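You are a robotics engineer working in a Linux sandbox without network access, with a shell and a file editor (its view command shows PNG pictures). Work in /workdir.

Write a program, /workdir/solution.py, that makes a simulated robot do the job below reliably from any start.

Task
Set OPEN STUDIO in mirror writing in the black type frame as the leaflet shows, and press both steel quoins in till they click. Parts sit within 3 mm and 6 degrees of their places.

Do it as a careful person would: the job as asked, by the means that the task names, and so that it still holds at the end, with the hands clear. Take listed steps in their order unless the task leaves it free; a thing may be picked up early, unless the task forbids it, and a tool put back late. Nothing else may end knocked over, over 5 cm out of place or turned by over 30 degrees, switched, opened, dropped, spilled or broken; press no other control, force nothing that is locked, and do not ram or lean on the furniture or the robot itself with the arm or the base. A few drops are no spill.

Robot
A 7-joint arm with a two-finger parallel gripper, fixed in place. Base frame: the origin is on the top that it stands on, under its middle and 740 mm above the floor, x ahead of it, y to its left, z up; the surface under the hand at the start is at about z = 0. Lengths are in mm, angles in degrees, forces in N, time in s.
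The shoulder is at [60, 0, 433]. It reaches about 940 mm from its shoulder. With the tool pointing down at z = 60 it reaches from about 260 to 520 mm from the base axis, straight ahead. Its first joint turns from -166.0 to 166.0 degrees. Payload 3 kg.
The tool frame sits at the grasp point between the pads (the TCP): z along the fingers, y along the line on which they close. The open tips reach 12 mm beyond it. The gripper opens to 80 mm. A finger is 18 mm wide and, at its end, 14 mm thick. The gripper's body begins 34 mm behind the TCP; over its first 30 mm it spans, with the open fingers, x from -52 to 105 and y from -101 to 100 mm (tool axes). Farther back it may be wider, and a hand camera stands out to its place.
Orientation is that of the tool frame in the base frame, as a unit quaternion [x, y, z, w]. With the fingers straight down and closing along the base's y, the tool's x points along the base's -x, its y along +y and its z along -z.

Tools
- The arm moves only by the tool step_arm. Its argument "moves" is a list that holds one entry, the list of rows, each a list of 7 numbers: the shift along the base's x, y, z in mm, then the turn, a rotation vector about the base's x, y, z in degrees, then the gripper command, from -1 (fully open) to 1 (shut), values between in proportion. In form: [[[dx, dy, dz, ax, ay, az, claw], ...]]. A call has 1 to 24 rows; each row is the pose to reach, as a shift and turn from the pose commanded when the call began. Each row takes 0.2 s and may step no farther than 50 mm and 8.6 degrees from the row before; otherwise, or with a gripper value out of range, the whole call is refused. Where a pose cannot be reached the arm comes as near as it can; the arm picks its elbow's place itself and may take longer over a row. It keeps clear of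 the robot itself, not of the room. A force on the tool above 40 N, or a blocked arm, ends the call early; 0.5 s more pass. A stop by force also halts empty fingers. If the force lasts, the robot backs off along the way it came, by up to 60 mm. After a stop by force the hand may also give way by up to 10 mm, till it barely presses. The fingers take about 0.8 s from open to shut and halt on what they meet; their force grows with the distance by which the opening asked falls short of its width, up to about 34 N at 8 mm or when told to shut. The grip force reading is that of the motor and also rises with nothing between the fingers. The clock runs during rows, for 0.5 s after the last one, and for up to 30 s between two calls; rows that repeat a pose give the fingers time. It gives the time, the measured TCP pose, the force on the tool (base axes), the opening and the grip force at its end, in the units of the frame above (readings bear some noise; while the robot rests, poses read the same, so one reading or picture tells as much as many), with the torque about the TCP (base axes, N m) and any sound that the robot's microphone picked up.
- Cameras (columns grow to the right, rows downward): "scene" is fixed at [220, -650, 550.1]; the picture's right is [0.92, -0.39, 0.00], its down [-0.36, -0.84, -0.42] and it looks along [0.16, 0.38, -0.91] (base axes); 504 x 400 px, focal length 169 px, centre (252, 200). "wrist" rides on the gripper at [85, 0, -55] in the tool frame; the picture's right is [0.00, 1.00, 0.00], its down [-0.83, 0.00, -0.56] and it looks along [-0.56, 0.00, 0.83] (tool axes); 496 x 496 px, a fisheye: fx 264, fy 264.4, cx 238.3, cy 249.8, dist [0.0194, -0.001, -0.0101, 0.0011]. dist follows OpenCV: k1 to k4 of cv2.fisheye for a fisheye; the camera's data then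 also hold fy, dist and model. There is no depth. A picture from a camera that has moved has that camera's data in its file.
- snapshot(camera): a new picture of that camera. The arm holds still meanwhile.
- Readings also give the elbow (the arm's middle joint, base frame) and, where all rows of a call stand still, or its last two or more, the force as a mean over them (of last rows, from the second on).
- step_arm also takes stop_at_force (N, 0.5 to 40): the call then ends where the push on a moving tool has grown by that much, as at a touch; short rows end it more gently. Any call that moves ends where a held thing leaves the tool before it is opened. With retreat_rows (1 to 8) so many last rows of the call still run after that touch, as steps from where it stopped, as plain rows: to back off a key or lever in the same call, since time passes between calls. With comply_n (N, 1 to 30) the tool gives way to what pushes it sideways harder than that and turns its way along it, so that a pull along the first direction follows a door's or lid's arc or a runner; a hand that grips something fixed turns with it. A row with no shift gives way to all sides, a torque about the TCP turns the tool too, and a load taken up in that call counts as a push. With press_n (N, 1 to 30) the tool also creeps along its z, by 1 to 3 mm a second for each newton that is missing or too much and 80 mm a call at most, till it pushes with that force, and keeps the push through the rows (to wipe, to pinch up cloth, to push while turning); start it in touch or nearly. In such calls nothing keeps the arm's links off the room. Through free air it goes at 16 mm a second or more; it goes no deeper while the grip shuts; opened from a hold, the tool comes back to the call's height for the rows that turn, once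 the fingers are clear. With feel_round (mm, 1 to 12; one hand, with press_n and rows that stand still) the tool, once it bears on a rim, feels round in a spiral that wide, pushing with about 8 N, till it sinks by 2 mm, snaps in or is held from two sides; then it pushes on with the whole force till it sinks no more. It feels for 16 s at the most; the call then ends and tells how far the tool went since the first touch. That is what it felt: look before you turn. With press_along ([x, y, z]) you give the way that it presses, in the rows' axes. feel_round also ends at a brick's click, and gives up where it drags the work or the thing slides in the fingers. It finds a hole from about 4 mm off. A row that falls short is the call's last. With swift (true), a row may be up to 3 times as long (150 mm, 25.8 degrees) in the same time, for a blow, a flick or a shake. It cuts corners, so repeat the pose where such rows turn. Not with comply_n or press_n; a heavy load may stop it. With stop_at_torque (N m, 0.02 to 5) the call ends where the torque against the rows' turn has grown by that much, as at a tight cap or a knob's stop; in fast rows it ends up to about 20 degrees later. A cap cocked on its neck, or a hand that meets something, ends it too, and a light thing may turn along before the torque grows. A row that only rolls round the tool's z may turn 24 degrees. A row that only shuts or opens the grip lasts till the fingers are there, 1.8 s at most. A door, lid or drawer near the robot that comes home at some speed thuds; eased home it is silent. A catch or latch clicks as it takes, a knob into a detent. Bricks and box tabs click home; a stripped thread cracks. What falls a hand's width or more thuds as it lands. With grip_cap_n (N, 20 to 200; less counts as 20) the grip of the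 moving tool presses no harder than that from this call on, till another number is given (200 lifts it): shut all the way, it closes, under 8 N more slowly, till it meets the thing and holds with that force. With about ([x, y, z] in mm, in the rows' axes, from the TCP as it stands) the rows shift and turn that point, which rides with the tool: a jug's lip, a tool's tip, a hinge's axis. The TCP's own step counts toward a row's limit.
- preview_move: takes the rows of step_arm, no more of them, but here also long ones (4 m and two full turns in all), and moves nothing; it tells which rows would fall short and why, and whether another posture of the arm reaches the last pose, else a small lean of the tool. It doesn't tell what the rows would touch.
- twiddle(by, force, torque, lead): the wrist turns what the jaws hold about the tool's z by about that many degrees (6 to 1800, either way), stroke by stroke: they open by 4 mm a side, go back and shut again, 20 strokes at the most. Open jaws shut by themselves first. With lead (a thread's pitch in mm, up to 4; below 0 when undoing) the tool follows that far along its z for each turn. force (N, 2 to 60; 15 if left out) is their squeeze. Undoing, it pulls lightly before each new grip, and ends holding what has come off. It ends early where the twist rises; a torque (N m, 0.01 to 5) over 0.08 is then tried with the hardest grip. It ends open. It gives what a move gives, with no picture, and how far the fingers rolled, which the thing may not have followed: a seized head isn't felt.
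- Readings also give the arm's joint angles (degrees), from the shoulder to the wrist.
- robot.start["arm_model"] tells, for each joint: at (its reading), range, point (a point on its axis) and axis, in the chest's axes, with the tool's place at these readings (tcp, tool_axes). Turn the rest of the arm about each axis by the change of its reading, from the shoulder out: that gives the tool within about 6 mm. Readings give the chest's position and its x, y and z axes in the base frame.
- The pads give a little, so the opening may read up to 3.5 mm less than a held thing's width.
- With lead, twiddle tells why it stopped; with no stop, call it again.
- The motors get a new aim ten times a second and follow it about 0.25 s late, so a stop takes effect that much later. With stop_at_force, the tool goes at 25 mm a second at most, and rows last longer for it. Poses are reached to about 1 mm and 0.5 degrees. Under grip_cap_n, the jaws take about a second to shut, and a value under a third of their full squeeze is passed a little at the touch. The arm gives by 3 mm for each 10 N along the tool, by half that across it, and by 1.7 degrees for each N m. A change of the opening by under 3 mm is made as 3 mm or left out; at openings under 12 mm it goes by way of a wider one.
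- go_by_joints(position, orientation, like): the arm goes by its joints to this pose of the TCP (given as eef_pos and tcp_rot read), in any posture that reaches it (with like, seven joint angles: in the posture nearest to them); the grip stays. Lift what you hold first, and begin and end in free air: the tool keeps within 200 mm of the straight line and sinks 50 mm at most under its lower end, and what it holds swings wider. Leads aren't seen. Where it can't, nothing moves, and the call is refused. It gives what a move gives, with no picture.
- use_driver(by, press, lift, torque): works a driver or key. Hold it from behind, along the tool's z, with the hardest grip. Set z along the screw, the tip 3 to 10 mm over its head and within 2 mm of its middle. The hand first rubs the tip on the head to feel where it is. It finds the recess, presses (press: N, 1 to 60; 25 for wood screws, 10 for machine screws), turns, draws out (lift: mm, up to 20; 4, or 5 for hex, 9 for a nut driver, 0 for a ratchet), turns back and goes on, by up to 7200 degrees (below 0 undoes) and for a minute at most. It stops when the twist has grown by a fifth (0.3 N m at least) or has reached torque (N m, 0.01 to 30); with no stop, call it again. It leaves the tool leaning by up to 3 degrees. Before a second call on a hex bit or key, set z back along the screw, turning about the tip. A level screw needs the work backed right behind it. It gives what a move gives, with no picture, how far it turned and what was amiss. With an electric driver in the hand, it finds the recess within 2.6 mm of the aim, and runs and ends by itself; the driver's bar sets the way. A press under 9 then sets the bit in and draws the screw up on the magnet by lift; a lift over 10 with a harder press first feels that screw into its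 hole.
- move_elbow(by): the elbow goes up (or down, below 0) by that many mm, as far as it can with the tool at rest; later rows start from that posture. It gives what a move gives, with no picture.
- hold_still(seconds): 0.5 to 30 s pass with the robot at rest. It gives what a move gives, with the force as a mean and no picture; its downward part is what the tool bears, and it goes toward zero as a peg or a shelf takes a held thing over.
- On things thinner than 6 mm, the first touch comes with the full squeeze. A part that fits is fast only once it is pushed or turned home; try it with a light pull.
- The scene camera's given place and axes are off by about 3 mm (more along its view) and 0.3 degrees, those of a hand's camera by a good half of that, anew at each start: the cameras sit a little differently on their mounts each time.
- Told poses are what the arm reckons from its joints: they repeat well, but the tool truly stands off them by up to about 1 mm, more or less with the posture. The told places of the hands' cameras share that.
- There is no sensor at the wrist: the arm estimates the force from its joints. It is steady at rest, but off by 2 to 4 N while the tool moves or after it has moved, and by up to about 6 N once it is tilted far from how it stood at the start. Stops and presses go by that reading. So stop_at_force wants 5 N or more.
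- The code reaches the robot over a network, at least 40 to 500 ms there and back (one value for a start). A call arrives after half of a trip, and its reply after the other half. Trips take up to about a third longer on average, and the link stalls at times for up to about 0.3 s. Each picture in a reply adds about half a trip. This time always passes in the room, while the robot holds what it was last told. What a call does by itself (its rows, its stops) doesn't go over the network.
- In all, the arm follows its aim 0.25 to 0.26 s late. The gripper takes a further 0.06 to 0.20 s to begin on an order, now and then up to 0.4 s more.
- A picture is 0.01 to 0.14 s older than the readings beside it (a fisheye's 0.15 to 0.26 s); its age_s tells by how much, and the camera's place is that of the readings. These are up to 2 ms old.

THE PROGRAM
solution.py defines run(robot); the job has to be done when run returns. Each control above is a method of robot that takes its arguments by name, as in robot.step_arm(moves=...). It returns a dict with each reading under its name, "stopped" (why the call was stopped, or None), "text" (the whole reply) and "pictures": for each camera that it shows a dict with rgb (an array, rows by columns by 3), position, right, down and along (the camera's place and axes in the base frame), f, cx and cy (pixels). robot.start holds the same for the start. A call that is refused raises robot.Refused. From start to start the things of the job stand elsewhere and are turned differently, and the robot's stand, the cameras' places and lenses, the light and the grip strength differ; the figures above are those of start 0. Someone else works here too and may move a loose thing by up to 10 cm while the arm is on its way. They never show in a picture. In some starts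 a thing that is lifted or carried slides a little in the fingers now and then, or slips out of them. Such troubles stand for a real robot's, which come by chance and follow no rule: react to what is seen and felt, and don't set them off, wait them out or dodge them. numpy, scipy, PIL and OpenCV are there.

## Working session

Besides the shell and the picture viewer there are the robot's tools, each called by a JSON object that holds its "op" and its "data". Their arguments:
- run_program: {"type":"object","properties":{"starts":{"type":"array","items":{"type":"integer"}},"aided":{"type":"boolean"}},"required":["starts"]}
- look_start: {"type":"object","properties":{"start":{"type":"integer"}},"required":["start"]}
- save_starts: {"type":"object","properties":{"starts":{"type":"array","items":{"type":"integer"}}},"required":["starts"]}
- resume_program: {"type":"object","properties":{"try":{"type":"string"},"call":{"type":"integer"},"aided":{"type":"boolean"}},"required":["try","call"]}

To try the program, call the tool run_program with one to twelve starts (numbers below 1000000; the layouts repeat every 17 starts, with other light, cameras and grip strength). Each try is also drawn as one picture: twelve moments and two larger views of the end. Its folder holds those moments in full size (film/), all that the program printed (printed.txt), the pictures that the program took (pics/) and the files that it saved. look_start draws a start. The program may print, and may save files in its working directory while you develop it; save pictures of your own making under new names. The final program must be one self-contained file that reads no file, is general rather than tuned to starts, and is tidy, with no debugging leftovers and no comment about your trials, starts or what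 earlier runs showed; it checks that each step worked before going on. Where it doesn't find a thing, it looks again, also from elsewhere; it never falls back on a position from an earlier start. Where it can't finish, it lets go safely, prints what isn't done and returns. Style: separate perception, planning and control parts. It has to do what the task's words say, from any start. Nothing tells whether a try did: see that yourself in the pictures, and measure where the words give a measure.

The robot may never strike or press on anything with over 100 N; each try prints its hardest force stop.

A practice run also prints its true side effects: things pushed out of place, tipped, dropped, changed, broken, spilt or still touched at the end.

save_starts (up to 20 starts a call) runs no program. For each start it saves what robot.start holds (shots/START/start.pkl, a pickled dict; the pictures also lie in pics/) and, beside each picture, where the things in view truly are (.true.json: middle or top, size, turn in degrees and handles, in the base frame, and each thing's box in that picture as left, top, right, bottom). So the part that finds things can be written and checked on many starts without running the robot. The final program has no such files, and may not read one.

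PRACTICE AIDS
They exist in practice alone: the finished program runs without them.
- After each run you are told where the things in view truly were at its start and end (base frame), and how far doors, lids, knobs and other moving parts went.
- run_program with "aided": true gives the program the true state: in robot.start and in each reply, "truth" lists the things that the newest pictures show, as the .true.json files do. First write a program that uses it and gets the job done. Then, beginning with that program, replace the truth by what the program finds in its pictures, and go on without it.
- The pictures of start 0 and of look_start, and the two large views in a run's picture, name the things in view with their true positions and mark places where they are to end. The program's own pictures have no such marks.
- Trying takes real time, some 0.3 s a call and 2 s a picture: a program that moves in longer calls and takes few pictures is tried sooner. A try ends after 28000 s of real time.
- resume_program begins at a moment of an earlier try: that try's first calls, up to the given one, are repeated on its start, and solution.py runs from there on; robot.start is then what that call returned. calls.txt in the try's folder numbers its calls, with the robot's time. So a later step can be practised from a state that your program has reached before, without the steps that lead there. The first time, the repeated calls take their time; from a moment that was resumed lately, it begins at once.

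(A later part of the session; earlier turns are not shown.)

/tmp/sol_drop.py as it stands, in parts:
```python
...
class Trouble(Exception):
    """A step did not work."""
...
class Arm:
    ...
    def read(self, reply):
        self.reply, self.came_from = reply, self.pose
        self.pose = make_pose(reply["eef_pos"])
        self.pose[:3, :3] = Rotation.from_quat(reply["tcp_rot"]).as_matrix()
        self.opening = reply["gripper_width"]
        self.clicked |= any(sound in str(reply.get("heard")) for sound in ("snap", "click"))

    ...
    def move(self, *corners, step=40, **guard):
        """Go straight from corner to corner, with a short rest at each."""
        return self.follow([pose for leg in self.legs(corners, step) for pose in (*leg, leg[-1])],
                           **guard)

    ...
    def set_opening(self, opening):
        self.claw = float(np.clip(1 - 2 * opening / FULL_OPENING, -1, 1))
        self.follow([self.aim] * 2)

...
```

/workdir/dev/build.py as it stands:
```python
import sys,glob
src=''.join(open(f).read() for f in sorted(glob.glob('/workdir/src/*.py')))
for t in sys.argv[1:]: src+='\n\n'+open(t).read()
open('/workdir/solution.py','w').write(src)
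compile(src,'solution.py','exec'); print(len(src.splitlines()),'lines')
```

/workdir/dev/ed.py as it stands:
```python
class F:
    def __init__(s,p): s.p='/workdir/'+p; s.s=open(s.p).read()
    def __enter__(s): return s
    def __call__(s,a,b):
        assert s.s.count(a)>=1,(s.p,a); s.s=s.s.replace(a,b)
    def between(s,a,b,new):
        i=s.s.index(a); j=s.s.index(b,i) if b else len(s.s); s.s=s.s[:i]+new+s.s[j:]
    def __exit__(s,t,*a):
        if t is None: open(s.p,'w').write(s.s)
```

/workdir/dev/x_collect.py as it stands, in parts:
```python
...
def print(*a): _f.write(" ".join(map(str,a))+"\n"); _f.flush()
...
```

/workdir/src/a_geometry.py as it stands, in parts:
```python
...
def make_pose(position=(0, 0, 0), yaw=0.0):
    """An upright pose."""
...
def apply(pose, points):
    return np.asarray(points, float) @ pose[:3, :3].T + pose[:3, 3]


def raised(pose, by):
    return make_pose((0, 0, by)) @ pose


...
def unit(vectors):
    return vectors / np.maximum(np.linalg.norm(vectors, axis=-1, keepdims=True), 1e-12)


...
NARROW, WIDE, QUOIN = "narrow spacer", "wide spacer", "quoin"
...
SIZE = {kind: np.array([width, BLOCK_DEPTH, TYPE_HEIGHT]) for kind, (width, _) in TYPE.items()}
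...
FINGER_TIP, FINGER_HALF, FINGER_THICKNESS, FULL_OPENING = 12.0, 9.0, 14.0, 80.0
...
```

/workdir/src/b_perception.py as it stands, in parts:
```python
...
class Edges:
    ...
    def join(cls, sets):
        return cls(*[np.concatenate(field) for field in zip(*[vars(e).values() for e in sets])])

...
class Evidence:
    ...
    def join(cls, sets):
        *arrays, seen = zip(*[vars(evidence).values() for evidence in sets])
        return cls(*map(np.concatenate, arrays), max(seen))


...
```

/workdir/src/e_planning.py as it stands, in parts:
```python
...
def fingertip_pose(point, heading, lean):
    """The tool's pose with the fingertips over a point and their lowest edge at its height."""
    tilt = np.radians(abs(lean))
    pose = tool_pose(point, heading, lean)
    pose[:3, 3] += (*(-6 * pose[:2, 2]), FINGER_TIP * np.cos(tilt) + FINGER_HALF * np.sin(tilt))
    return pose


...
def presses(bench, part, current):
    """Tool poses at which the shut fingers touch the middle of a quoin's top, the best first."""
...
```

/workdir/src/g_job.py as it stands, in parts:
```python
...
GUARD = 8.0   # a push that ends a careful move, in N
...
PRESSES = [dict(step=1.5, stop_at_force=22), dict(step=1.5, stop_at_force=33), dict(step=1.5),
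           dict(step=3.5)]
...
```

View /workdir/runs/031_start258/film.png

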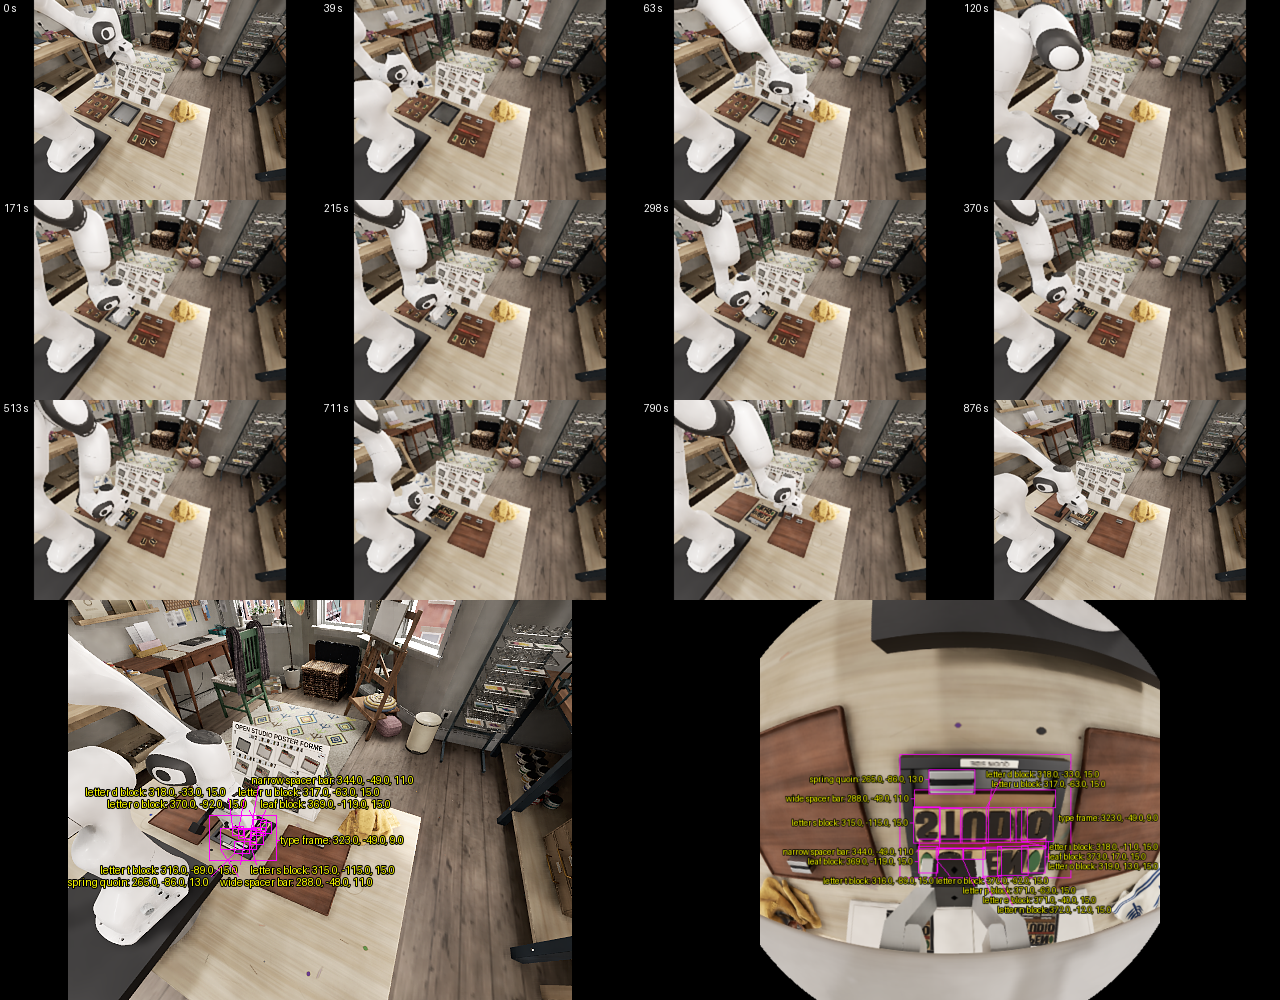

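```bash
cd /workdir; sed -n '/== place 14/,$p' runs/031_start253/dev.txt | sed 's/the force on the tool passed its limit at/LIMIT/; s/(the readings.*measured one//' | cut -c1-170 | head -120
```

```text
== place 14 quoin (38.8,-55.7,3.0|0.0)
527  834s find F0.2,-53.6,67.0 f -1.1,-0.1,-0.5 w 79.9   
528  835s find F0.2,-53.6,67.0 f -0.9,-0.2,-0.4 w 79.9   
530  840s go 109.7,478.1,160.2 f 0.6,1.6,-0.7 w 79.9   [73, 20, 9, 140, -10, 20, 2]
531  841s go 109.5,478.0,160.2 f 0.8,1.4,-0.4 w 79.9   [73, 20, 9, 140, -10, 20, 2]
532  snap 81 visit/search_at
   review 
   discover missing ['quoin']
533  843s find 109.6,478.0,160.3 f 0.8,1.4,-0.5 w 79.9   
535  848s go F64.4,84.3,160.9 f -0.8,2.2,0.0 w 79.9   [32, 17, -44, 155, 44, 18, -86]
536  852s go 414.2,-541.1,159.9 f 0.8,1.9,1.3 w 79.9   [-16, 52, -45, 101, 48, 48, -85]
537  854s move_elbow 414.8,-540.8,159.9 f 1.6,0.1,0.6 w 79.9   [-36, 42, -22, 103, 23, 39, -71]
538  snap 82 visit/search_at
   review qu(-1.2,1.7,0.0|-0.0)
   discover missing ['quoin']
539  855s find 414.7,-540.7,159.7 f 1.7,0.1,0.7 w 79.9   
541  859s go F-57.8,33.7,159.4 f -1.7,0.8,-0.6 w 79.9   [17, 4, -17, 172, 13, 5, -13]
542  snap 83 visit/search_at
   review NF(-38.6,47.8,3.0|-0.0) IF(-38.0,-5.9,3.0|0.0) leF(-67.8,47.7,3.0|0.0) OF(-62.5,-5.8,3.0|0.0)
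   discover missing ['quoin']
543  861s find F-57.4,34.0,159.6 f -1.8,0.8,-0.6 w 79.9   
545  862s go F71.3,-11.6,160.5 f -1.4,0.8,0.1 w 79.9   [2, 4, -26, 171, 20, 5, -14]
546  snap 84 visit/search_at
   review TF(40.5,-5.8,3.0|0.0) SF(66.2,-5.9,3.0|0.0)
   discover missing []
547  865s approach F71.0,-11.7,160.3 f -1.2,0.7,0.1 w 60.1   
549  867s go 400.4,-248.6,70.4 f 1.4,0.9,0.3 w 60.1   [-27, 32, -3, 144, 30, 4, -60]
550  868s move_elbow 400.6,-248.5,70.7 f 1.7,0.8,-0.1 w 60.1   [-27, 32, -3, 144, 30, 4, -60]
551  snap 85 approach/_approach
   review qu(2.1,-1.7,0.0|-0.0) qu(-0.9,0.3,0.0|0.4)
   grip quoin lean 0 drag 0 skew 0 axis 0 h 20
552  869s grasp 400.5,-248.7,54.1 f 0.7,1.0,1.4 w 60.1   
553  872s grasp 400.2,-249.3,25.3 f 0.5,1.5,0.9 w 60.1   
554  874s grasp 400.3,-249.3,25.3 f 0.3,1.8,1.0 w 45.5   
555  876s grasp 400.2,-249.5,63.1 f 0.4,1.5,-1.5 w 45.5   
557  878s go F38.5,-56.1,61.2 f -1.4,1.5,-2.3 w 45.5   [-47, 36, 23, 169, 31, -26, -60]
558  880s move_elbow F38.2,-56.1,61.5 f -1.1,0.5,-2.6 w 45.5   [-39, 34, 12, 171, 16, -25, -46]
559  snap 86 inspect_frame/hover_over
   held quoin (-0.1,-0.7,-0.0|-0.0,0.1,-0.0) 0.90
560  881s land F39.2,-55.2,52.4 f -1.3,0.6,-1.2 w 45.5   
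561  884s lower F39.5,-55.7,26.5 f -0.8,1.0,-1.1 w 45.5 STOP stopped in row 11: GUARD  
562  885s rise F39.5,-55.9,51.6 f -0.9,1.3,-1.1 w 45.5   
TROUBLE the quoin part met something in the frame
564  886s go F38.5,-55.7,61.2 f -1.2,-1.1,-1.6 w 45.5   [-38, 34, 11, 170, 15, -24, -46]
565  snap 87 inspect_frame/hover_over
   FRAMEMOVED (-0.3,1.3,-0.0|-0.0)
   held quoin (0.1,-0.4,-0.0|0.1,0.0,-0.0) 0.85
566  887s land F38.9,-55.9,52.1 f -2.2,-0.6,-0.9 w 45.5   
567  890s lower F39.3,-56.4,24.9 f -0.9,-0.9,-0.4 w 45.5 STOP stopped in row 11: GUARD  
568  892s let_go F39.3,-56.3,24.8 f -0.7,-0.3,0.0 w 51.5   
569  893s rise F39.4,-56.3,70.1 f -0.4,1.0,-2.2 w 51.5   
570  snap 88 inspect_frame/verify
   review quF(39.1,-56.0,3.3|0.1)
571  895s press_in F39.9,-56.8,70.0 f -0.3,1.0,-2.2 w 0.0   
573  896s go F38.7,-56.0,61.9 f -1.6,0.4,-1.6 w 0.0   [-37, 34, 11, 170, 15, -24, -45]
574  898s press_in F39.0,-55.7,36.7 f -0.1,1.0,0.4 w 0.0   
575  900s press_in F38.8,-55.8,33.8 f -0.0,1.8,-0.7 w 0.0 STOP stopped in row 6: LIMIT 40 N  EXTRA {'heard': 'snap'} 
576  901s press_in F39.0,-55.8,36.6 f 0.6,0.5,-0.4 w 0.0   
577  903s rise F39.2,-56.4,81.8 f -1.5,1.5,-0.5 w 0.0   
578  snap 89 inspect_frame/verify
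   review wiF(-0.0,-34.7,3.0|0.0) quF(39.1,-57.2,3.3|0.6)
== place 15 quoin (-38.8,-55.7,3.0|0.0)
579  905s approach F39.0,-56.3,81.7 f -1.5,1.5,-0.5 w 59.4   
581  907s go 402.3,-339.2,72.6 f 0.6,1.4,-0.6 w 59.4   [-18, 39, -21, 128, 10, 27, -46]
582  908s move_elbow 402.2,-338.7,72.4 f 0.4,1.0,-0.5 w 59.4   [-24, 38, -17, 128, 2, 27, -40]
583  snap 90 approach/_approach
   review qu(-0.8,0.6,0.0|0.2)
   grip quoin lean 15 drag 0 skew 0 axis 0 h 22
584  910s grasp 402.0,-338.8,56.1 f -0.6,1.8,-0.8 w 59.4   
585  912s grasp 402.0,-339.9,26.7 f 0.6,1.2,-0.3 w 59.4   
586  914s grasp 402.1,-339.9,26.8 f 0.9,1.0,-0.2 w 45.5   
587  916s grasp 401.9,-339.9,65.7 f 1.5,2.1,-0.9 w 45.5   
589  920s go F-38.9,-54.2,62.0 f -2.0,1.3,-2.9 w 45.5   [-2, 28, -4, 169, 8, -2, -16]
590  snap 91 inspect_frame/hover_over
   SLID quoin (-0.2,1.4,-1.7|1.0,-0.1,0.0) 1.00
591  921s land F-38.3,-54.9,55.3 f -1.9,0.4,-2.3 w 45.5   
592  924s lower F-38.7,-55.2,26.2 f -1.0,-0.3,0.1 w 45.5   
593  925s let_go F-38.6,-55.2,26.2 f -1.4,-1.0,-0.8 w 51.5   
594  927s rise F-38.8,-55.0,71.0 f -2.0,1.5,-1.5 w 51.5   
595  snap 92 inspect_frame/verify
   review wiF(-0.0,-34.7,3.0|0.0) quF(-38.7,-56.2,3.3|0.1)
596  929s press_in F-38.6,-55.1,70.9 f -1.9,1.5,-1.3 w 0.0   
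598  930s go F-38.9,-55.0,63.9 f -1.5,0.1,-0.2 w 0.0   [-5, 29, -1, 172, 7, -10, -16]
599  932s press_in F-38.8,-55.0,38.7 f -1.4,0.4,-0.8 w 0.0   
600  935s press_in F-38.4,-53.8,36.5 f -1.1,1.7,0.2 w 0.0 STOP stopped in row 8: GUARD  
601  936s press_in F-38.9,-56.7,36.9 f -2.0,0.8,-1.2 w 0.0   
602  938s press_in F-39.0,-53.5,36.1 f -2.1,2.2,-0.2 w 0.0 STOP stopped in row 10: GUARD  
603  939s press_in F-38.1,-55.8,37.1 f -0.6,2.5,-0.5 w 0.0   
604  942s press_in F-38.4,-53.0,36.4 f -2.7,0.9,0.5 w 0.0 STOP stopped in row 12: LIMIT 44 N   
605  943s press_in F-38.8,-55.8,37.3 f -1.4,1.6,-0.9 w 0.0   
606  945s press_in F-38.6,-52.7,36.3 f -1.7,3.4,1.2 w 0.0 STOP stopped in row 7: LIMIT 48 N   
607  946s press_in F-38.9,-55.5,37.2 f -1.1,1.8,-2.1 w 0.0   
608  948s rise F-38.9,-55.6,83.0 f -2.1,0.9,-0.5 w 0.0   
609  snap 93 inspect_frame/verify
   review wiF(-0.0,-34.7,3.0|0.0) quF(-39.1,-56.7,3.3|0.2)
TROUBLE the quoin did not click
610  950s press_in F-38.8,-55.4,82.9 f -2.1,1.0,-0.6 w 0.0   
612  951s go F-39.3,-56.4,62.1 f -2.4,0.7,0.0 w 0.0   [-5, 29, -2, 172, 6, -11, -16]
613  953s press_in F-39.3,-55.6,38.5 f -1.6,0.6,-0.7 w 0.0   
614  955s press_in F-39.1,-54.0,36.4 f -2.0,-0.6,0.2 w 0.0 STOP stopped in row 8: GUARD  
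615  956s press_in F-39.3,-57.7,37.1 f -0.7,1.6,-0.6 w 0.0   
616  959s press_in F-39.2,-54.4,36.3 f -1.4,1.4,0.3 w 0.0 STOP stopped in row 10: GUARD  
617  960s press_in F-38.7,-55.9,37.1 f -2.3,1.5,0.4 w 0.0   
618  963s press_in F-38.3,-53.3,35.9 f -0.6,1.8,2.6 w 0.0 STOP stopped in row 11: LIMIT 44 N   
619  964s press_in F-39.1,-56.3,37.9 f -2.2,2.6,-1.3 w 0.0   
620  966s press_in F-38.8,-53.6,36.2 f -0.4,1.3,-0.4 w 0.0 STOP stopped in row 7: LIMIT 52 N   
621  967s press_in F-39.3,-56.0,36.9 f -0.2,1.2,-1.2 w 0.0   
622  968s rise F-39.1,-56.7,82.1 f -1.7,0.1,-1.5 w 0.0   
623  snap 94 inspect_frame/verify
   review wiF(-0.0,-34.7,3.0|0.0) quF(-39.1,-56.7,3.3|0.2)
TROUBLE the quoin did not click
624  970s press_in F-39.2,-56.5,82.0 f -1.6,0.3,-1.4 w 0.0   
626  971s go F-39.2,-55.6,62.4 f -1.4,0.1,-0.9 w 0.0   [-6, 29, -2, 172, 5, -11, -16]
627  973s press_in F-39.3,-55.7,37.5 f -1.8,1.4,-0.4 w 0.0   
628  975s press_in F-39.6,-54.4,35.7 f -0.5,3.3,12.7 w 0.0 STOP stopped in row 7: GUARD  
629  976s press_in F-38.8,-57.1,37.8 f -1.8,1.6,-2.3 w 0.0   
630  978s press_in F-38.2,-54.4,34.8 f -1.9,2.7,-0.9 w 0.0 STOP stopped in row 8: LIMIT 40 N  EXTRA {'heard': 'snap'} 
631  980s press_in F-39.1,-56.0,38.8 f -1.8,2.1,-0.5 w 0.0   
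632  981s rise F-39.6,-55.9,84.2 f -0.4,2.2,-1.5 w 0.0   
633  snap 95 inspect_frame/verify
```

```bash
cd /workdir; cat > dev/q9.py <<'EOF'
import glob,re,sys
for d in sorted(glob.glob('/workdir/runs/0[23]*_start*/dev.txt')):
    T=open(d).read(); out=[]
    for sec in re.split(r'== place ',T)[1:]:
        if not sec.startswith(('14','15')): continue
        L=sec.split('\n'); s=''
        for l in L:
            m=re.match(r'\d+\s+\d+s (lower|press_in) F([-\d.]+),([-\d.]+),([-\d.]+)',l)
            if m and (('STOP' in l) or 'heard' in l):
                s+=' %s%s%s%s'%(m[1][0],'%.1f/%.1f'%(float(m[3]),float(m[4])),'*' if 'heard' in l else '','!' if 'limit' in l else '')
            if 'did not click' in l: s+=' NC'
        out.append(s)
    if out: print(d.split('/')[3][:3]+d.split('/')[3][9:], '|'.join(o[:110] for o in out))
EOF
python3 dev/q9.py | tail -60
```

```text
023102  p-56.2/34.2 p-56.5/32.8 p-56.3/36.7*| p-55.6/33.1*
023115  l-55.2/24.6 p-56.3/32.5*| l-55.9/27.4 p-56.2/34.0 p-55.9/32.6*
023117  l-56.1/25.5 p-55.9/34.7 p-56.2/33.6*!| l-55.4/26.0* p-55.9/34.7 p-55.0/35.4 p-56.1/34.8! p-55.9/34.9! NC p-56.0/35.1 p-56.2/35.3 p-55.8/35.0! p-55.6
024103  l-57.3/24.1 p-56.6/33.2*| l-60.5/27.2 p-56.4/34.2 p-56.7/33.1*
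024104  p-57.9/34.3 p-57.3/33.1*| l-54.3/26.4 p-58.5/34.5 p-57.2/33.2*
024105  l-57.0/25.1 p-55.6/33.5*| l-54.7/26.9 p-55.7/33.8*!
024109  p-55.4/33.7 p-55.9/32.6*| l-59.5/25.7 p-55.7/34.1 p-56.4/32.4*
024111  p-55.9/33.9*| l-55.7/24.6 p-57.4/33.7*
024112  l-57.0/33.9 p-57.4/35.3 p-57.0/34.0*| l-55.7/36.6 l-55.6/27.4 p-57.8/34.4*
024114  l-56.0/24.2 p-56.4/33.5*| l-55.9/25.1 p-56.1/33.9*
024116  l-56.7/24.8 p-56.3/33.6*| l-60.6/26.7 p-55.6/34.0*
024140  p-55.9/35.5 p-57.0/34.5*| l-53.1/26.1 p-56.5/34.9*
024158  l-55.8/25.4 p-56.3/32.5*| l-53.0/42.2 l-53.2/42.2 l-60.9/28.4 p-55.9/33.9 p-55.7/32.7*
024161  l-56.2/24.4 p-55.9/33.4*| l-54.4/26.3 p-56.0/33.4*
025108  l-56.6/24.9 p-55.7/34.7*| l-52.4/27.2 p-56.7/34.8*
026200  p-56.1/34.4 p-57.0/33.3*| l-58.2/28.7 l-59.0/27.0 p-56.9/34.7 p-55.7/33.3*
026201  l-55.1/57.0 l-53.5/56.1 p-56.5/34.7*| l-54.9/27.0 p-55.8/35.6 p-55.7/34.1*
026202  l-57.5/24.5 p-56.0/33.4*!| l-55.2/25.6*
026203  l-55.7/24.8 p-57.4/34.2 p-57.2/33.1*| l-54.6/37.9 l-54.6/36.9 l-56.6/36.0 l-56.3/34.5 l-57.8/27.2 p-57.3/34.4 p-56.7/33.0*
026204  l-55.5/26.1 l-55.6/24.2 p-55.6/33.5*| p-56.2/35.0 p-56.2/33.4*
026205  p-56.6/34.6 p-56.3/33.1*| p-55.9/34.2 p-55.6/33.2*
026207  p-56.0/33.5*| l-56.1/25.3*
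026210  l-55.8/24.8 p-55.3/33.0*| p-57.1/34.7 p-57.2/33.3*
026212  l-56.0/24.8 p-55.7/33.4*| l-54.5/27.0 p-55.9/33.4*!
026213  l-57.5/33.6 p-58.1/34.9 p-57.5/33.8*| l-57.3/24.8 p-57.3/33.8*
026215  l-56.9/24.9 p-56.2/33.5*| l-57.0/25.1 p-56.2/33.1*
026216  l-55.9/25.2 p-56.1/34.1*| l-55.7/25.1 p-56.4/33.8*
029232  l-57.4/24.8 p-55.9/33.9*| l-57.1/24.9 p-56.4/33.5*!
029233  l-56.3/24.9 p-56.3/35.0 p-56.5/33.5*| l-54.5/24.6 p-57.4/34.1*
029234  l-56.0/24.0 p-55.9/33.8*| l-58.5/36.4 l-58.5/37.5 l-56.6/24.2 p-56.7/34.6 p-55.4/33.2*
029235  p-55.3/34.5 p-55.4/33.2*| p-56.3/33.3*
031253  l-55.7/26.5 l-56.4/24.9 p-55.8/33.8*!| p-53.8/36.5 p-53.5/36.1 p-53.0/36.4! p-52.7/36.3! NC p-54.0/36.4 p-54.4/36.3 p-53.3/35.9! p-53.6/36.2! NC p-5
031258  l-54.8/26.8 p-54.3/35.8 p-53.2/35.8! p-52.2/35.6! p-52.9/35.8! NC p-54.2/35.8 p-55.8/35.7 p-54.1/35.9! p-53.6
031266  l-57.5/24.9 p-57.2/34.0*| l-57.0/24.5 p-57.3/33.2*
```

```bash
cd /workdir; cat dev/mkst.py; head -c 300 dev/st.py; echo; grep -n "QUOIN" src/a_geometry.py src/b_perception.py | head; sed -n '497,500p' runs/031_start258/calls.txt | cut -c1-150; grep -n "press_in\|presses\|def unit" -r src dev/mock*.py | cut -c1-140; grep -n "def unit" -A4 src/a_geometry.py
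```

```text
# mkst run snap -> dev/st.py
import pickle,sys,numpy as np
l=pickle.load(open(sys.argv[1]+'/log.pkl','rb'))[int(sys.argv[2])]
st={k:l[k] for k in('mount','bench','held','w','gain','grip','places') if k in l}
np.set_printoptions(threshold=100000,precision=6,suppress=True)
open('/workdir/dev/st.py','w').write('from numpy import array,float32\nST='+repr(st).replace('np.float64','float')+'\n'); print('call',l['n'])
from numpy import array,float32
ST={'mount': array([ 0.711293, -1.676502, -2.288579, -0.05922 ,  0.198279,  0.089709]), 'bench': {'trays': [array([[  0.998793,  -0.049116,   0.000003, 208.404518],
       [  0.049116,   0.998793,   0.000002, 325.597685],
       [ -0.000003,  -0.000002,   1.      ,   
src/a_geometry.py:168:NARROW, WIDE, QUOIN = "narrow spacer", "wide spacer", "quoin"
src/a_geometry.py:172:             QUOIN: np.array([45.6, 23.7, 18])})
src/a_geometry.py:173:REVERSIBLE = {"leaf", "O", "I", NARROW, WIDE, QUOIN}   # the same after half a turn
src/a_geometry.py:178:STOCK = Counter([kind for letters, spacer in LINES for kind in (*letters, spacer)] + [QUOIN] * 2)
src/a_geometry.py:183:QUOIN_X, QUOIN_CORE = 38.8, 3.1
src/b_perception.py:178:        core = [Edges.line((2 - x / 2, s * QUOIN_CORE, z), (x / 2 - 2, s * QUOIN_CORE, z),
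src/b_perception.py:183:    return block if kind in TYPE else quoin if kind == QUOIN else spacer
src/b_perception.py:492:    return GLYPHS[kind].covers(points) if kind in TYPE else abs(points[..., 1]) < QUOIN_CORE
src/b_perception.py:523:    dark = (darkness(kind, grid) if kind == QUOIN else
src/b_perception.py:525:    if dark.all() or not dark.any() or (np.median(warmth[~dark]) < 0.14) != (kind == QUOIN):
497 808.4 s step_arm
498 808.6 s snapshot
499 810.4 s step_arm
500 810.6 s preview_move
src/e_planning.py:372:def presses(bench, part, current):
src/g_job.py:8:# Ever firmer presses for a quoin. The last ones go on to the arm's own limit of 40 N.
src/g_job.py:355:    def press_in(self, part, place):
src/g_job.py:359:        for top in presses(self.bench, part, arm.pose):
src/g_job.py:418:            self.press_in(part, place)
src/a_geometry.py:69:def unit(vectors):
dev/mock.py:124:    for n in ('put_aside','push_home','press_in','land','find'):
69:def unit(vectors):
70-    return vectors / np.maximum(np.linalg.norm(vectors, axis=-1, keepdims=True), 1e-12)
71-
72-
73-def ramp(values, low, high):
```

```bash
cd /workdir; cp -r src src_bak7; python3 - <<'EOF'
exec(open('/workdir/dev/ed.py').read())
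with F('src/e_planning.py') as f:
    f('''    """Tool poses at which the shut fingers touch the middle of a quoin's top, the best first."""
    tops = [part.pose @ fingertip_pose((0, 0, SIZE[QUOIN][2]), heading, lean)
            for heading, lean in product(range(0, 360, 45), (0, -10, 10))]
''','''    """Tool poses at which the shut fingers touch the middle of a quoin's top, the best first.
    Leaning, they do so with their lowest edge."""
    tops = [part.pose @ make_pose((0, 0, SIZE[QUOIN][2]), heading)
            @ fingertip_pose((np.sign(lean) * (FINGER_HALF - 1.5), 0, 0), 0, lean)
            for heading, lean in product(range(0, 360, 45), (0, -7, 7, -14, 14, -21, 21))]
''')
with F('src/g_job.py') as f:
    f('''        arm.move(raised(top, 4), step=4, stop_at_force=GUARD)
        for press in PRESSES:
            if not arm.clicked:
                arm.move(raised(top, -24), **press)
''','''        way = unit(top[:3, 2] - (0, 0, 1))   # the arm gives most along the tool; this pushes plumb
        arm.move(raised(top, 4), step=4, stop_at_force=GUARD)
        for press in PRESSES:
            if not arm.clicked:
                arm.move(make_pose(24 * way) @ top, **press)
''')
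EOF
cat > /tmp/t.py <<'EOF'
exec(open('/workdir/dev/lib.py').read())
for lean in (0,-7,7,-14,14,21):
    T=fingertip_pose((np.sign(lean) * (FINGER_HALF - 1.5), 0, 0), 0, lean)
    print(lean,[apply(T,(x,0,FINGER_TIP)).round(1).tolist() for x in(-FINGER_HALF,FINGER_HALF)])
EOF
python3 /tmp/t.py
```

```text
0 [[9.0, 0.0, 0.0], [-9.0, 0.0, 0.0]]
-7 [[0.7, 0.0, 0.0], [-17.2, 0.0, 2.2]]
7 [[17.2, 0.0, 2.2], [-0.7, 0.0, 0.0]]
-14 [[-0.2, 0.0, 0.0], [-17.7, 0.0, 4.4]]
14 [[17.7, 0.0, 4.4], [0.2, 0.0, 0.0]]
21 [[18.1, 0.0, 6.5], [1.2, 0.0, -0.0]]
```

```bash
cd /workdir; python3 dev/mkst.py runs/031_start258 73; python3 dev/build.py dev/st.py dev/hooks.py
```

```text
call 498
2344 lines
```

{"op": "resume_program", "data": {"try": "031_start258", "call": 498, "aided": true}}

```text
start 258: the program ran to its end; ended at 851 s after 31 calls; force stops 0; side effects: none; picture: runs/032_start258/film.png
truly, at the start (base frame, mm): type frame middle [355.0, -54.0, 9.0], turned -92.0 degrees; leaf block middle [328.0, 117.0, 17.0], turned -89.0 degrees; letter o block middle [326.0, 197.0, 17.0], turned -90.0 degrees; letter p block middle [246.0, 195.0, 17.0], turned -92.0 degrees; letter e block middle [408.0, 119.0, 17.0], turned -85.0 degrees; letter n block middle [406.0, 199.0, 17.0], turned -93.0 degrees; leaf block middle [217.0, -242.0, 17.0], turned -87.0 degrees; letter s block middle [248.0, 115.0, 17.0], turned -85.0 degrees; letter t block middle [324.0, 277.0, 17.0], turned -93.0 degrees; letter u block middle [221.0, -302.0, 17.0], turned -86.0 degrees; letter d block middle [404.0, 279.0, 17.0], turned -87.0 degrees; letter i block middle [212.0, 293.0, 17.0], turned -178.0 degrees; letter o block middle [243.0, -357.0, 17.0], turned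 -16.0 degrees; narrow spacer bar middle [286.0, -304.0, 13.0], turned -87.0 degrees; wide spacer bar middle [336.0, -301.0, 13.0], turned -87.0 degrees; spring quoin middle [388.0, -243.0, 14.0], turned -87.0 degrees
truly, at the end (base frame, mm): type frame middle [323.0, -49.0, 9.0], turned -92.0 degrees; leaf block middle [369.0, -119.0, 15.0], turned -92.0 degrees; letter o block middle [370.0, -92.0, 15.0], turned -92.0 degrees; letter p block middle [371.0, -63.0, 15.0], turned -92.0 degrees; letter e block middle [372.0, -39.0, 15.0], turned -92.0 degrees; letter n block middle [373.0, -12.0, 15.0], turned -92.0 degrees; leaf block middle [374.0, 17.0, 15.0], turned -92.0 degrees; letter s block middle [315.0, -115.0, 15.0], turned -92.0 degrees; letter t block middle [316.0, -89.0, 15.0], turned -92.0 degrees; letter u block middle [317.0, -62.0, 15.0], turned -92.0 degrees; letter d block middle [318.0, -33.0, 15.0], turned -92.0 degrees; letter i block middle [319.0, -11.0, 15.0], turned 88.0 degrees; letter o block middle [319.0, 13.0, 15.0], turned 88.0 degrees; narrow spacer bar middle [344.0, -49.0, 11.0], turned -92.0 degrees; wide spacer bar middle [288.0, -48.0, 11.0], turned -92.0 degrees; spring quoin middle [266.0, -86.0, 12.0], turned -92.0 degrees
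OPEN STUDIO is set and both quoins have clicked.
```

```bash
cd /workdir; sed 's/the force on the tool passed its limit at/LIMIT/; s/(the readings.*measured one//' runs/032_start258/dev.txt | cut -c1-150 | grep -E "press_in|lower|==|go |review" | head -40
```

```text
== place 14 quoin (38.8,-55.7,3.0|0.0)
1  810s press_in F39.1,-54.9,71.3 f 0.3,0.4,-0.8 w 0.0   
3  812s go F39.4,-63.0,63.8 f -0.0,0.3,-0.5 w 0.0   [-6, 32, -19, 172, -24, -17, 1]
5  815s press_in F39.1,-63.9,38.1 f -0.8,-0.6,-0.7 w 0.0   
6  817s press_in F38.8,-63.2,34.2 f -0.1,-2.1,9.8 w 0.0 STOP stopped in row 5: GUARD EXTRA {'heard': 'snap'} 
7  818s press_in F39.0,-63.9,39.0 f -0.2,-0.7,-1.5 w 0.0   
   review quF(39.1,-56.9,3.0|0.4)
== place 15 quoin (-38.8,-55.7,3.0|0.0)
12  825s go 393.7,-331.5,73.2 f 0.0,0.5,-0.6 w 59.8   [-47, 35, 2, 130, -27, 28, -22]
   review qu(-0.4,-0.4,0.0|0.3)
20  838s go F-38.3,-54.9,63.4 f 0.1,0.8,-2.9 w 45.1   [-4, 28, -7, 169, -34, -2, 24]
23  842s lower F-38.6,-55.6,26.2 f 0.6,-1.0,-3.0 w 45.1 STOP stopped in row 11: GUARD EXTRA {'heard': 'snap'} 
24  843s let_go F-39.0,-55.4,27.2 f 0.3,0.3,-1.2 w 51.4   
   review wiF(0.1,-34.9,3.0|-0.1) quF(-39.0,-56.8,3.0|0.1)
29  849s go F-2.3,59.8,161.6 f -1.0,-1.0,-2.5 w 80.1   [-32, 6, 20, 167, -16, 8, 3]
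   review naF(0.0,21.7,3.0|-0.0) NF(-38.1,47.9,3.0|-0.2) PF(12.9,47.6,3.0|0.1) EF(-10.6,47.7,3.0|-0.3)
```

```bash
cd /workdir; python3 - <<'EOF'
exec(open('/workdir/dev/ed.py').read())
with F('src/g_job.py') as f:
    f('''        """Press a quoin down with the shut fingers, harder each time, until it clicks."""
        arm = self.arm
        arm.set_opening(0)
        for top in presses(self.bench, part, arm.pose):
''','''        """Press a quoin down with the shut fingers, harder each time, until it clicks. A
        further try is made with the hand turned another way."""
        arm = self.arm
        arm.set_opening(0)
        for top in islice(presses(self.bench, part, arm.pose), place.pushed, None):
''')
    f('''            raise Trouble("there is no room to press the quoin")
''','''            raise Trouble("there is no room to press the quoin")
        place.pushed += 1
''')
    f('''                except Trouble as trouble:
                    place.trouble = trouble
''','''                except Trouble as trouble:
                    print(f"Trying again, as {trouble}.")
''')
    f('''raise Trouble(f"the {place.kind} part could not be set: {place.trouble}")''','''raise Trouble(f"the {place.kind} part could not be set")''')
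with F('src/e_planning.py') as f:
    f('''    locked: bool = False
    trouble: object = None
''','''    locked: bool = False
''')
EOF
grep -n "\.trouble" -r src dev/*.py | cut -c1-120; cat dev/mk.sh; awk 'length>100' src/*.py
```

```text
dev/mock.py:121:def _tinit(t,*a): _ti(t,*a); W.troubles.append(a[0]); say('TROUBLE',*a)
dev/mock.py:134:    W=World(seed,len(sys.argv)>3); W.troubles=[]; t0=time.time(); out=io.StringIO()
dev/mock.py:140:    print(seed,'L%d'%(seed%17),'%.0fs'%(time.time()-t0),W.calls,'OK' if o.startswith('OPEN') and not bad
#!/bin/bash
# mk.sh first last [wild]: both cores, print only the noteworthy
export OMP_NUM_THREADS=1; m=$(( ($1+$2)/2 ))
timeout 560 python3 /workdir/dev/mock.py $1 $m $3 > /tmp/m1.txt 2>&1 &
timeout 560 python3 /workdir/dev/mock.py $((m+1)) $2 $3 > /tmp/m2.txt 2>&1; wait
cat /tmp/m1.txt /tmp/m2.txt > /tmp/m.txt; grep -v " OK$" /tmp/m.txt | cut -c1-240 | head -12; echo "$(grep -c ' OK' /tmp/m.txt) ok of $(grep -c '^[0-9]* L' /tmp/m.txt)"
```

```bash
cd /workdir; sed -n 136,143p dev/mock.py | cut -c1-260; sed -i "s/o.startswith('OPEN') and not bad/'OPEN STUDIO is set' in o and not bad/" dev/mock.py; bash dev/mk.sh 0 33
```

```text
        with contextlib.redirect_stdout(sys.stdout if V else out): run(W)
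    except Exception: out.write('CRASH '+traceback.format_exc()[-160:].replace('\n','|'))
    bad=[pl.kind for pl in lay_out() if not any(p.kind==pl.kind and np.hypot(*misplacement(W.B,p,pl)[0][:2])<3.2 for p in W.B.parts)]
    o=out.getvalue().strip().split('\nNot done')[0]
    print(seed,'L%d'%(seed%17),'%.0fs'%(time.time()-t0),W.calls,'OK' if o.startswith('OPEN') and not bad else 'FAIL '+o[:600]+str(bad[:2]),*W.events[:4],*['%s x%d;'%(k.replace('the ','').replace(' part',''),n) for k,n in Counter(W.troubles).most_common(3) if n
    if os.environ.get('D') and W.job.open_places():
        j=W.job; B=j.bench; pl=j.open_places()[0]; p=part_for(B,pl,j.places); F=inverse(B.frame)
        print('place',pl.kind,f3(pl.home),'part',f3(p.pose),f3(F@p.pose),'frame',f3(B.frame),'setbacks',usable_setbacks(B,p,pl),'landing grips',len(landing_grips(B,p,pl)))
6 L6 21s 477 OK quoin did not click x1;
15 L15 19s 492 FAIL Trying again, as the quoin did not click.
Trying again, as the quoin did not click.
Trying again, as the quoin did not click.
Stopped: the quoin part could not be set.[] hit 5@458 hit 5@460 hit 5@472 hit 5@474 quoin did not click x3; quoin could not be set x1;
32 L15 19s 482 FAIL Trying again, as the S part was not where it had been.
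Trying again, as the quoin did not click.
Trying again, as the quoin did not click.
Trying again, as the quoin did not click.
Stopped: the quoin part could not be set.[] hit 5@448 hit 5@450 hit 5@462 hit 5@464 quoin did not click x3; quoin could not be set x1;
32 ok of 34
```

```bash
cd /workdir; grep -n -i "hit\|snap'\|quoin" dev/mock.py | cut -c1-330; V=1 OMP_NUM_THREADS=1 python3 dev/mock.py 15 15 2>&1 | tail -22 | cut -c1-160
```

```text
41:            hit=[p for p in B.parts if gap.overlaps(p.body()).any()]
42:            if len(hit)>1: s.events.append('two in grip')
43:            if hit:
44:                p=hit[0]; y=s.pose[:3,1]; ax=int(abs(y@p.pose[:3,1])>abs(y@p.pose[:3,0])); a=p.pose[:3,ax]*np.sign(p.pose[:3,ax]@y)
74:        H=body.at(P).overlaps(O).reshape(len(P),-1); H&=~body.at(s.pose).overlaps(O); hit=H.any(1); stopped=None; extra={}
76:        if hit.any() and abs(R[:,:6]).max()>.01:
77:            i=np.argmax(hit); k=np.argmax(H[i]); q=min((p for p in B.parts),key=lambda p:distance(p.pose,s.pose))
78:            if q.kind==QUOIN and s.w<1 and way[2]<-15 and distance(q.pose,s.pose)<5:
79:                if rng.random()<.8 and q not in s.locked: s.locked.add(q); extra['heard']='snap'
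80:            elif not stop_at_force and k<len(body.half)-bool(s.held): s.events.append('hit %d@%d'%(k,s.calls))
81:            elif not stop_at_force and level: s.events.append('load hit@%d'%s.calls); say('LOADHIT',f3(s.pose),f3(P[i]),f3(P[-1]),f3(P[i]@s.rel),np.nonzero(O.overlaps(body.at(P[i]))))
454 stop 5
456 stop 5
458 stop 5
460 stop 5
463 TROUBLE the quoin did not click
Trying again, as the quoin did not click.
468 stop 5
470 stop 5
472 stop 5
474 stop 5
477 TROUBLE the quoin did not click
Trying again, as the quoin did not click.
482 stop 5
484 stop 5
486 stop 5
488 stop 5
491 TROUBLE the quoin did not click
Trying again, as the quoin did not click.
491 TROUBLE the quoin part could not be set
Stopped: the quoin part could not be set.
Not done: quoin
15 L15 18s 492 FAIL [] hit 5@458 hit 5@460 hit 5@472 hit 5@474 quoin did not click x3; quoin could not be set x1;
```

```bash
cd /workdir; sed -i 's/distance(q.pose,s.pose)<5:/distance(q.pose,s.pose)<13:/' dev/mock.py; bash dev/mk.sh 0 33; rm -rf src_bak7; cp -r src src_bak7; python3 dev/build.py; python3 - <<'EOF'
import ast,re
s=open('/workdir/solution.py').read(); t=ast.parse(s)
names=set()
for n in ast.walk(t):
    if isinstance(n,(ast.FunctionDef,ast.ClassDef)): names.add(n.name)
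    if isinstance(n,ast.Name) and isinstance(n.ctx,ast.Store): names.add(n.id)
    if isinstance(n,ast.alias): names.add((n.asname or n.name))
    if isinstance(n,ast.Attribute) and isinstance(n.ctx,ast.Store): names.add(n.attr)
    if isinstance(n,ast.arg): names.add(n.arg)
print('used once:',[x for x in sorted(names) if len(re.findall(r'\b'+re.escape(x)+r'\b',s))<2])
print([l for l in s.splitlines() if re.search(r'truth|open\(|pickle|start \d|trial|debug|earlier',l)])
EOF
sed -n 1,30p solution.py
```

```text
6 L6 21s 477 OK quoin did not click x1;
34 ok of 34
2190 lines
used once: ['__add__', 'run']
['    trial = copy(bench)', '    trial.frame, trial.parts = frame, []', '        if not is_done(bench, place) and not landing_grips(trial, part, place):', '        trial.parts.append(part)']
"""Set OPEN STUDIO in mirror writing in the type frame and lock it with two quoins.

Lengths are in mm, angles in degrees, poses are 4 x 4 matrices. A part's own axes stand on
the middle of its underside: x to the right of the upright letter, y to its head, z up.
The frame's axes lie the same way, with the quoin side at -y.
"""
from collections import Counter
from contextlib import suppress
from copy import copy
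from dataclasses import dataclass
from functools import cache
from itertools import islice, product

import cv2
import numpy as np
from scipy.spatial.transform import Rotation


# ======================================================================================
# Geometry
# ======================================================================================

def make_pose(position=(0, 0, 0), yaw=0.0):
    """An upright pose."""
    c, s = np.cos(np.radians(yaw)), np.sin(np.radians(yaw))
    pose = np.eye(4)
    pose[:2, :2] = [[c, -s], [s, c]]
    pose[:3, 3] = position
    return pose
```

```bash
cd /workdir; sed -i 's/\btrial\b/filled/g' src/e_planning.py; grep -n "filled" src/*.py; awk 'length>100' src/*.py; rm -rf src_bak7; cp -r src src_bak7; python3 dev/build.py; md5sum solution.py
```

```text
src/e_planning.py:250:    filled = copy(bench)
src/e_planning.py:251:    filled.frame, filled.parts = frame, []
src/e_planning.py:254:        if not is_done(bench, place) and not landing_grips(filled, part, place):
src/e_planning.py:256:        filled.parts.append(part)
2190 lines
f83e313fb34d67dfc047ffbea0980093  solution.py
```

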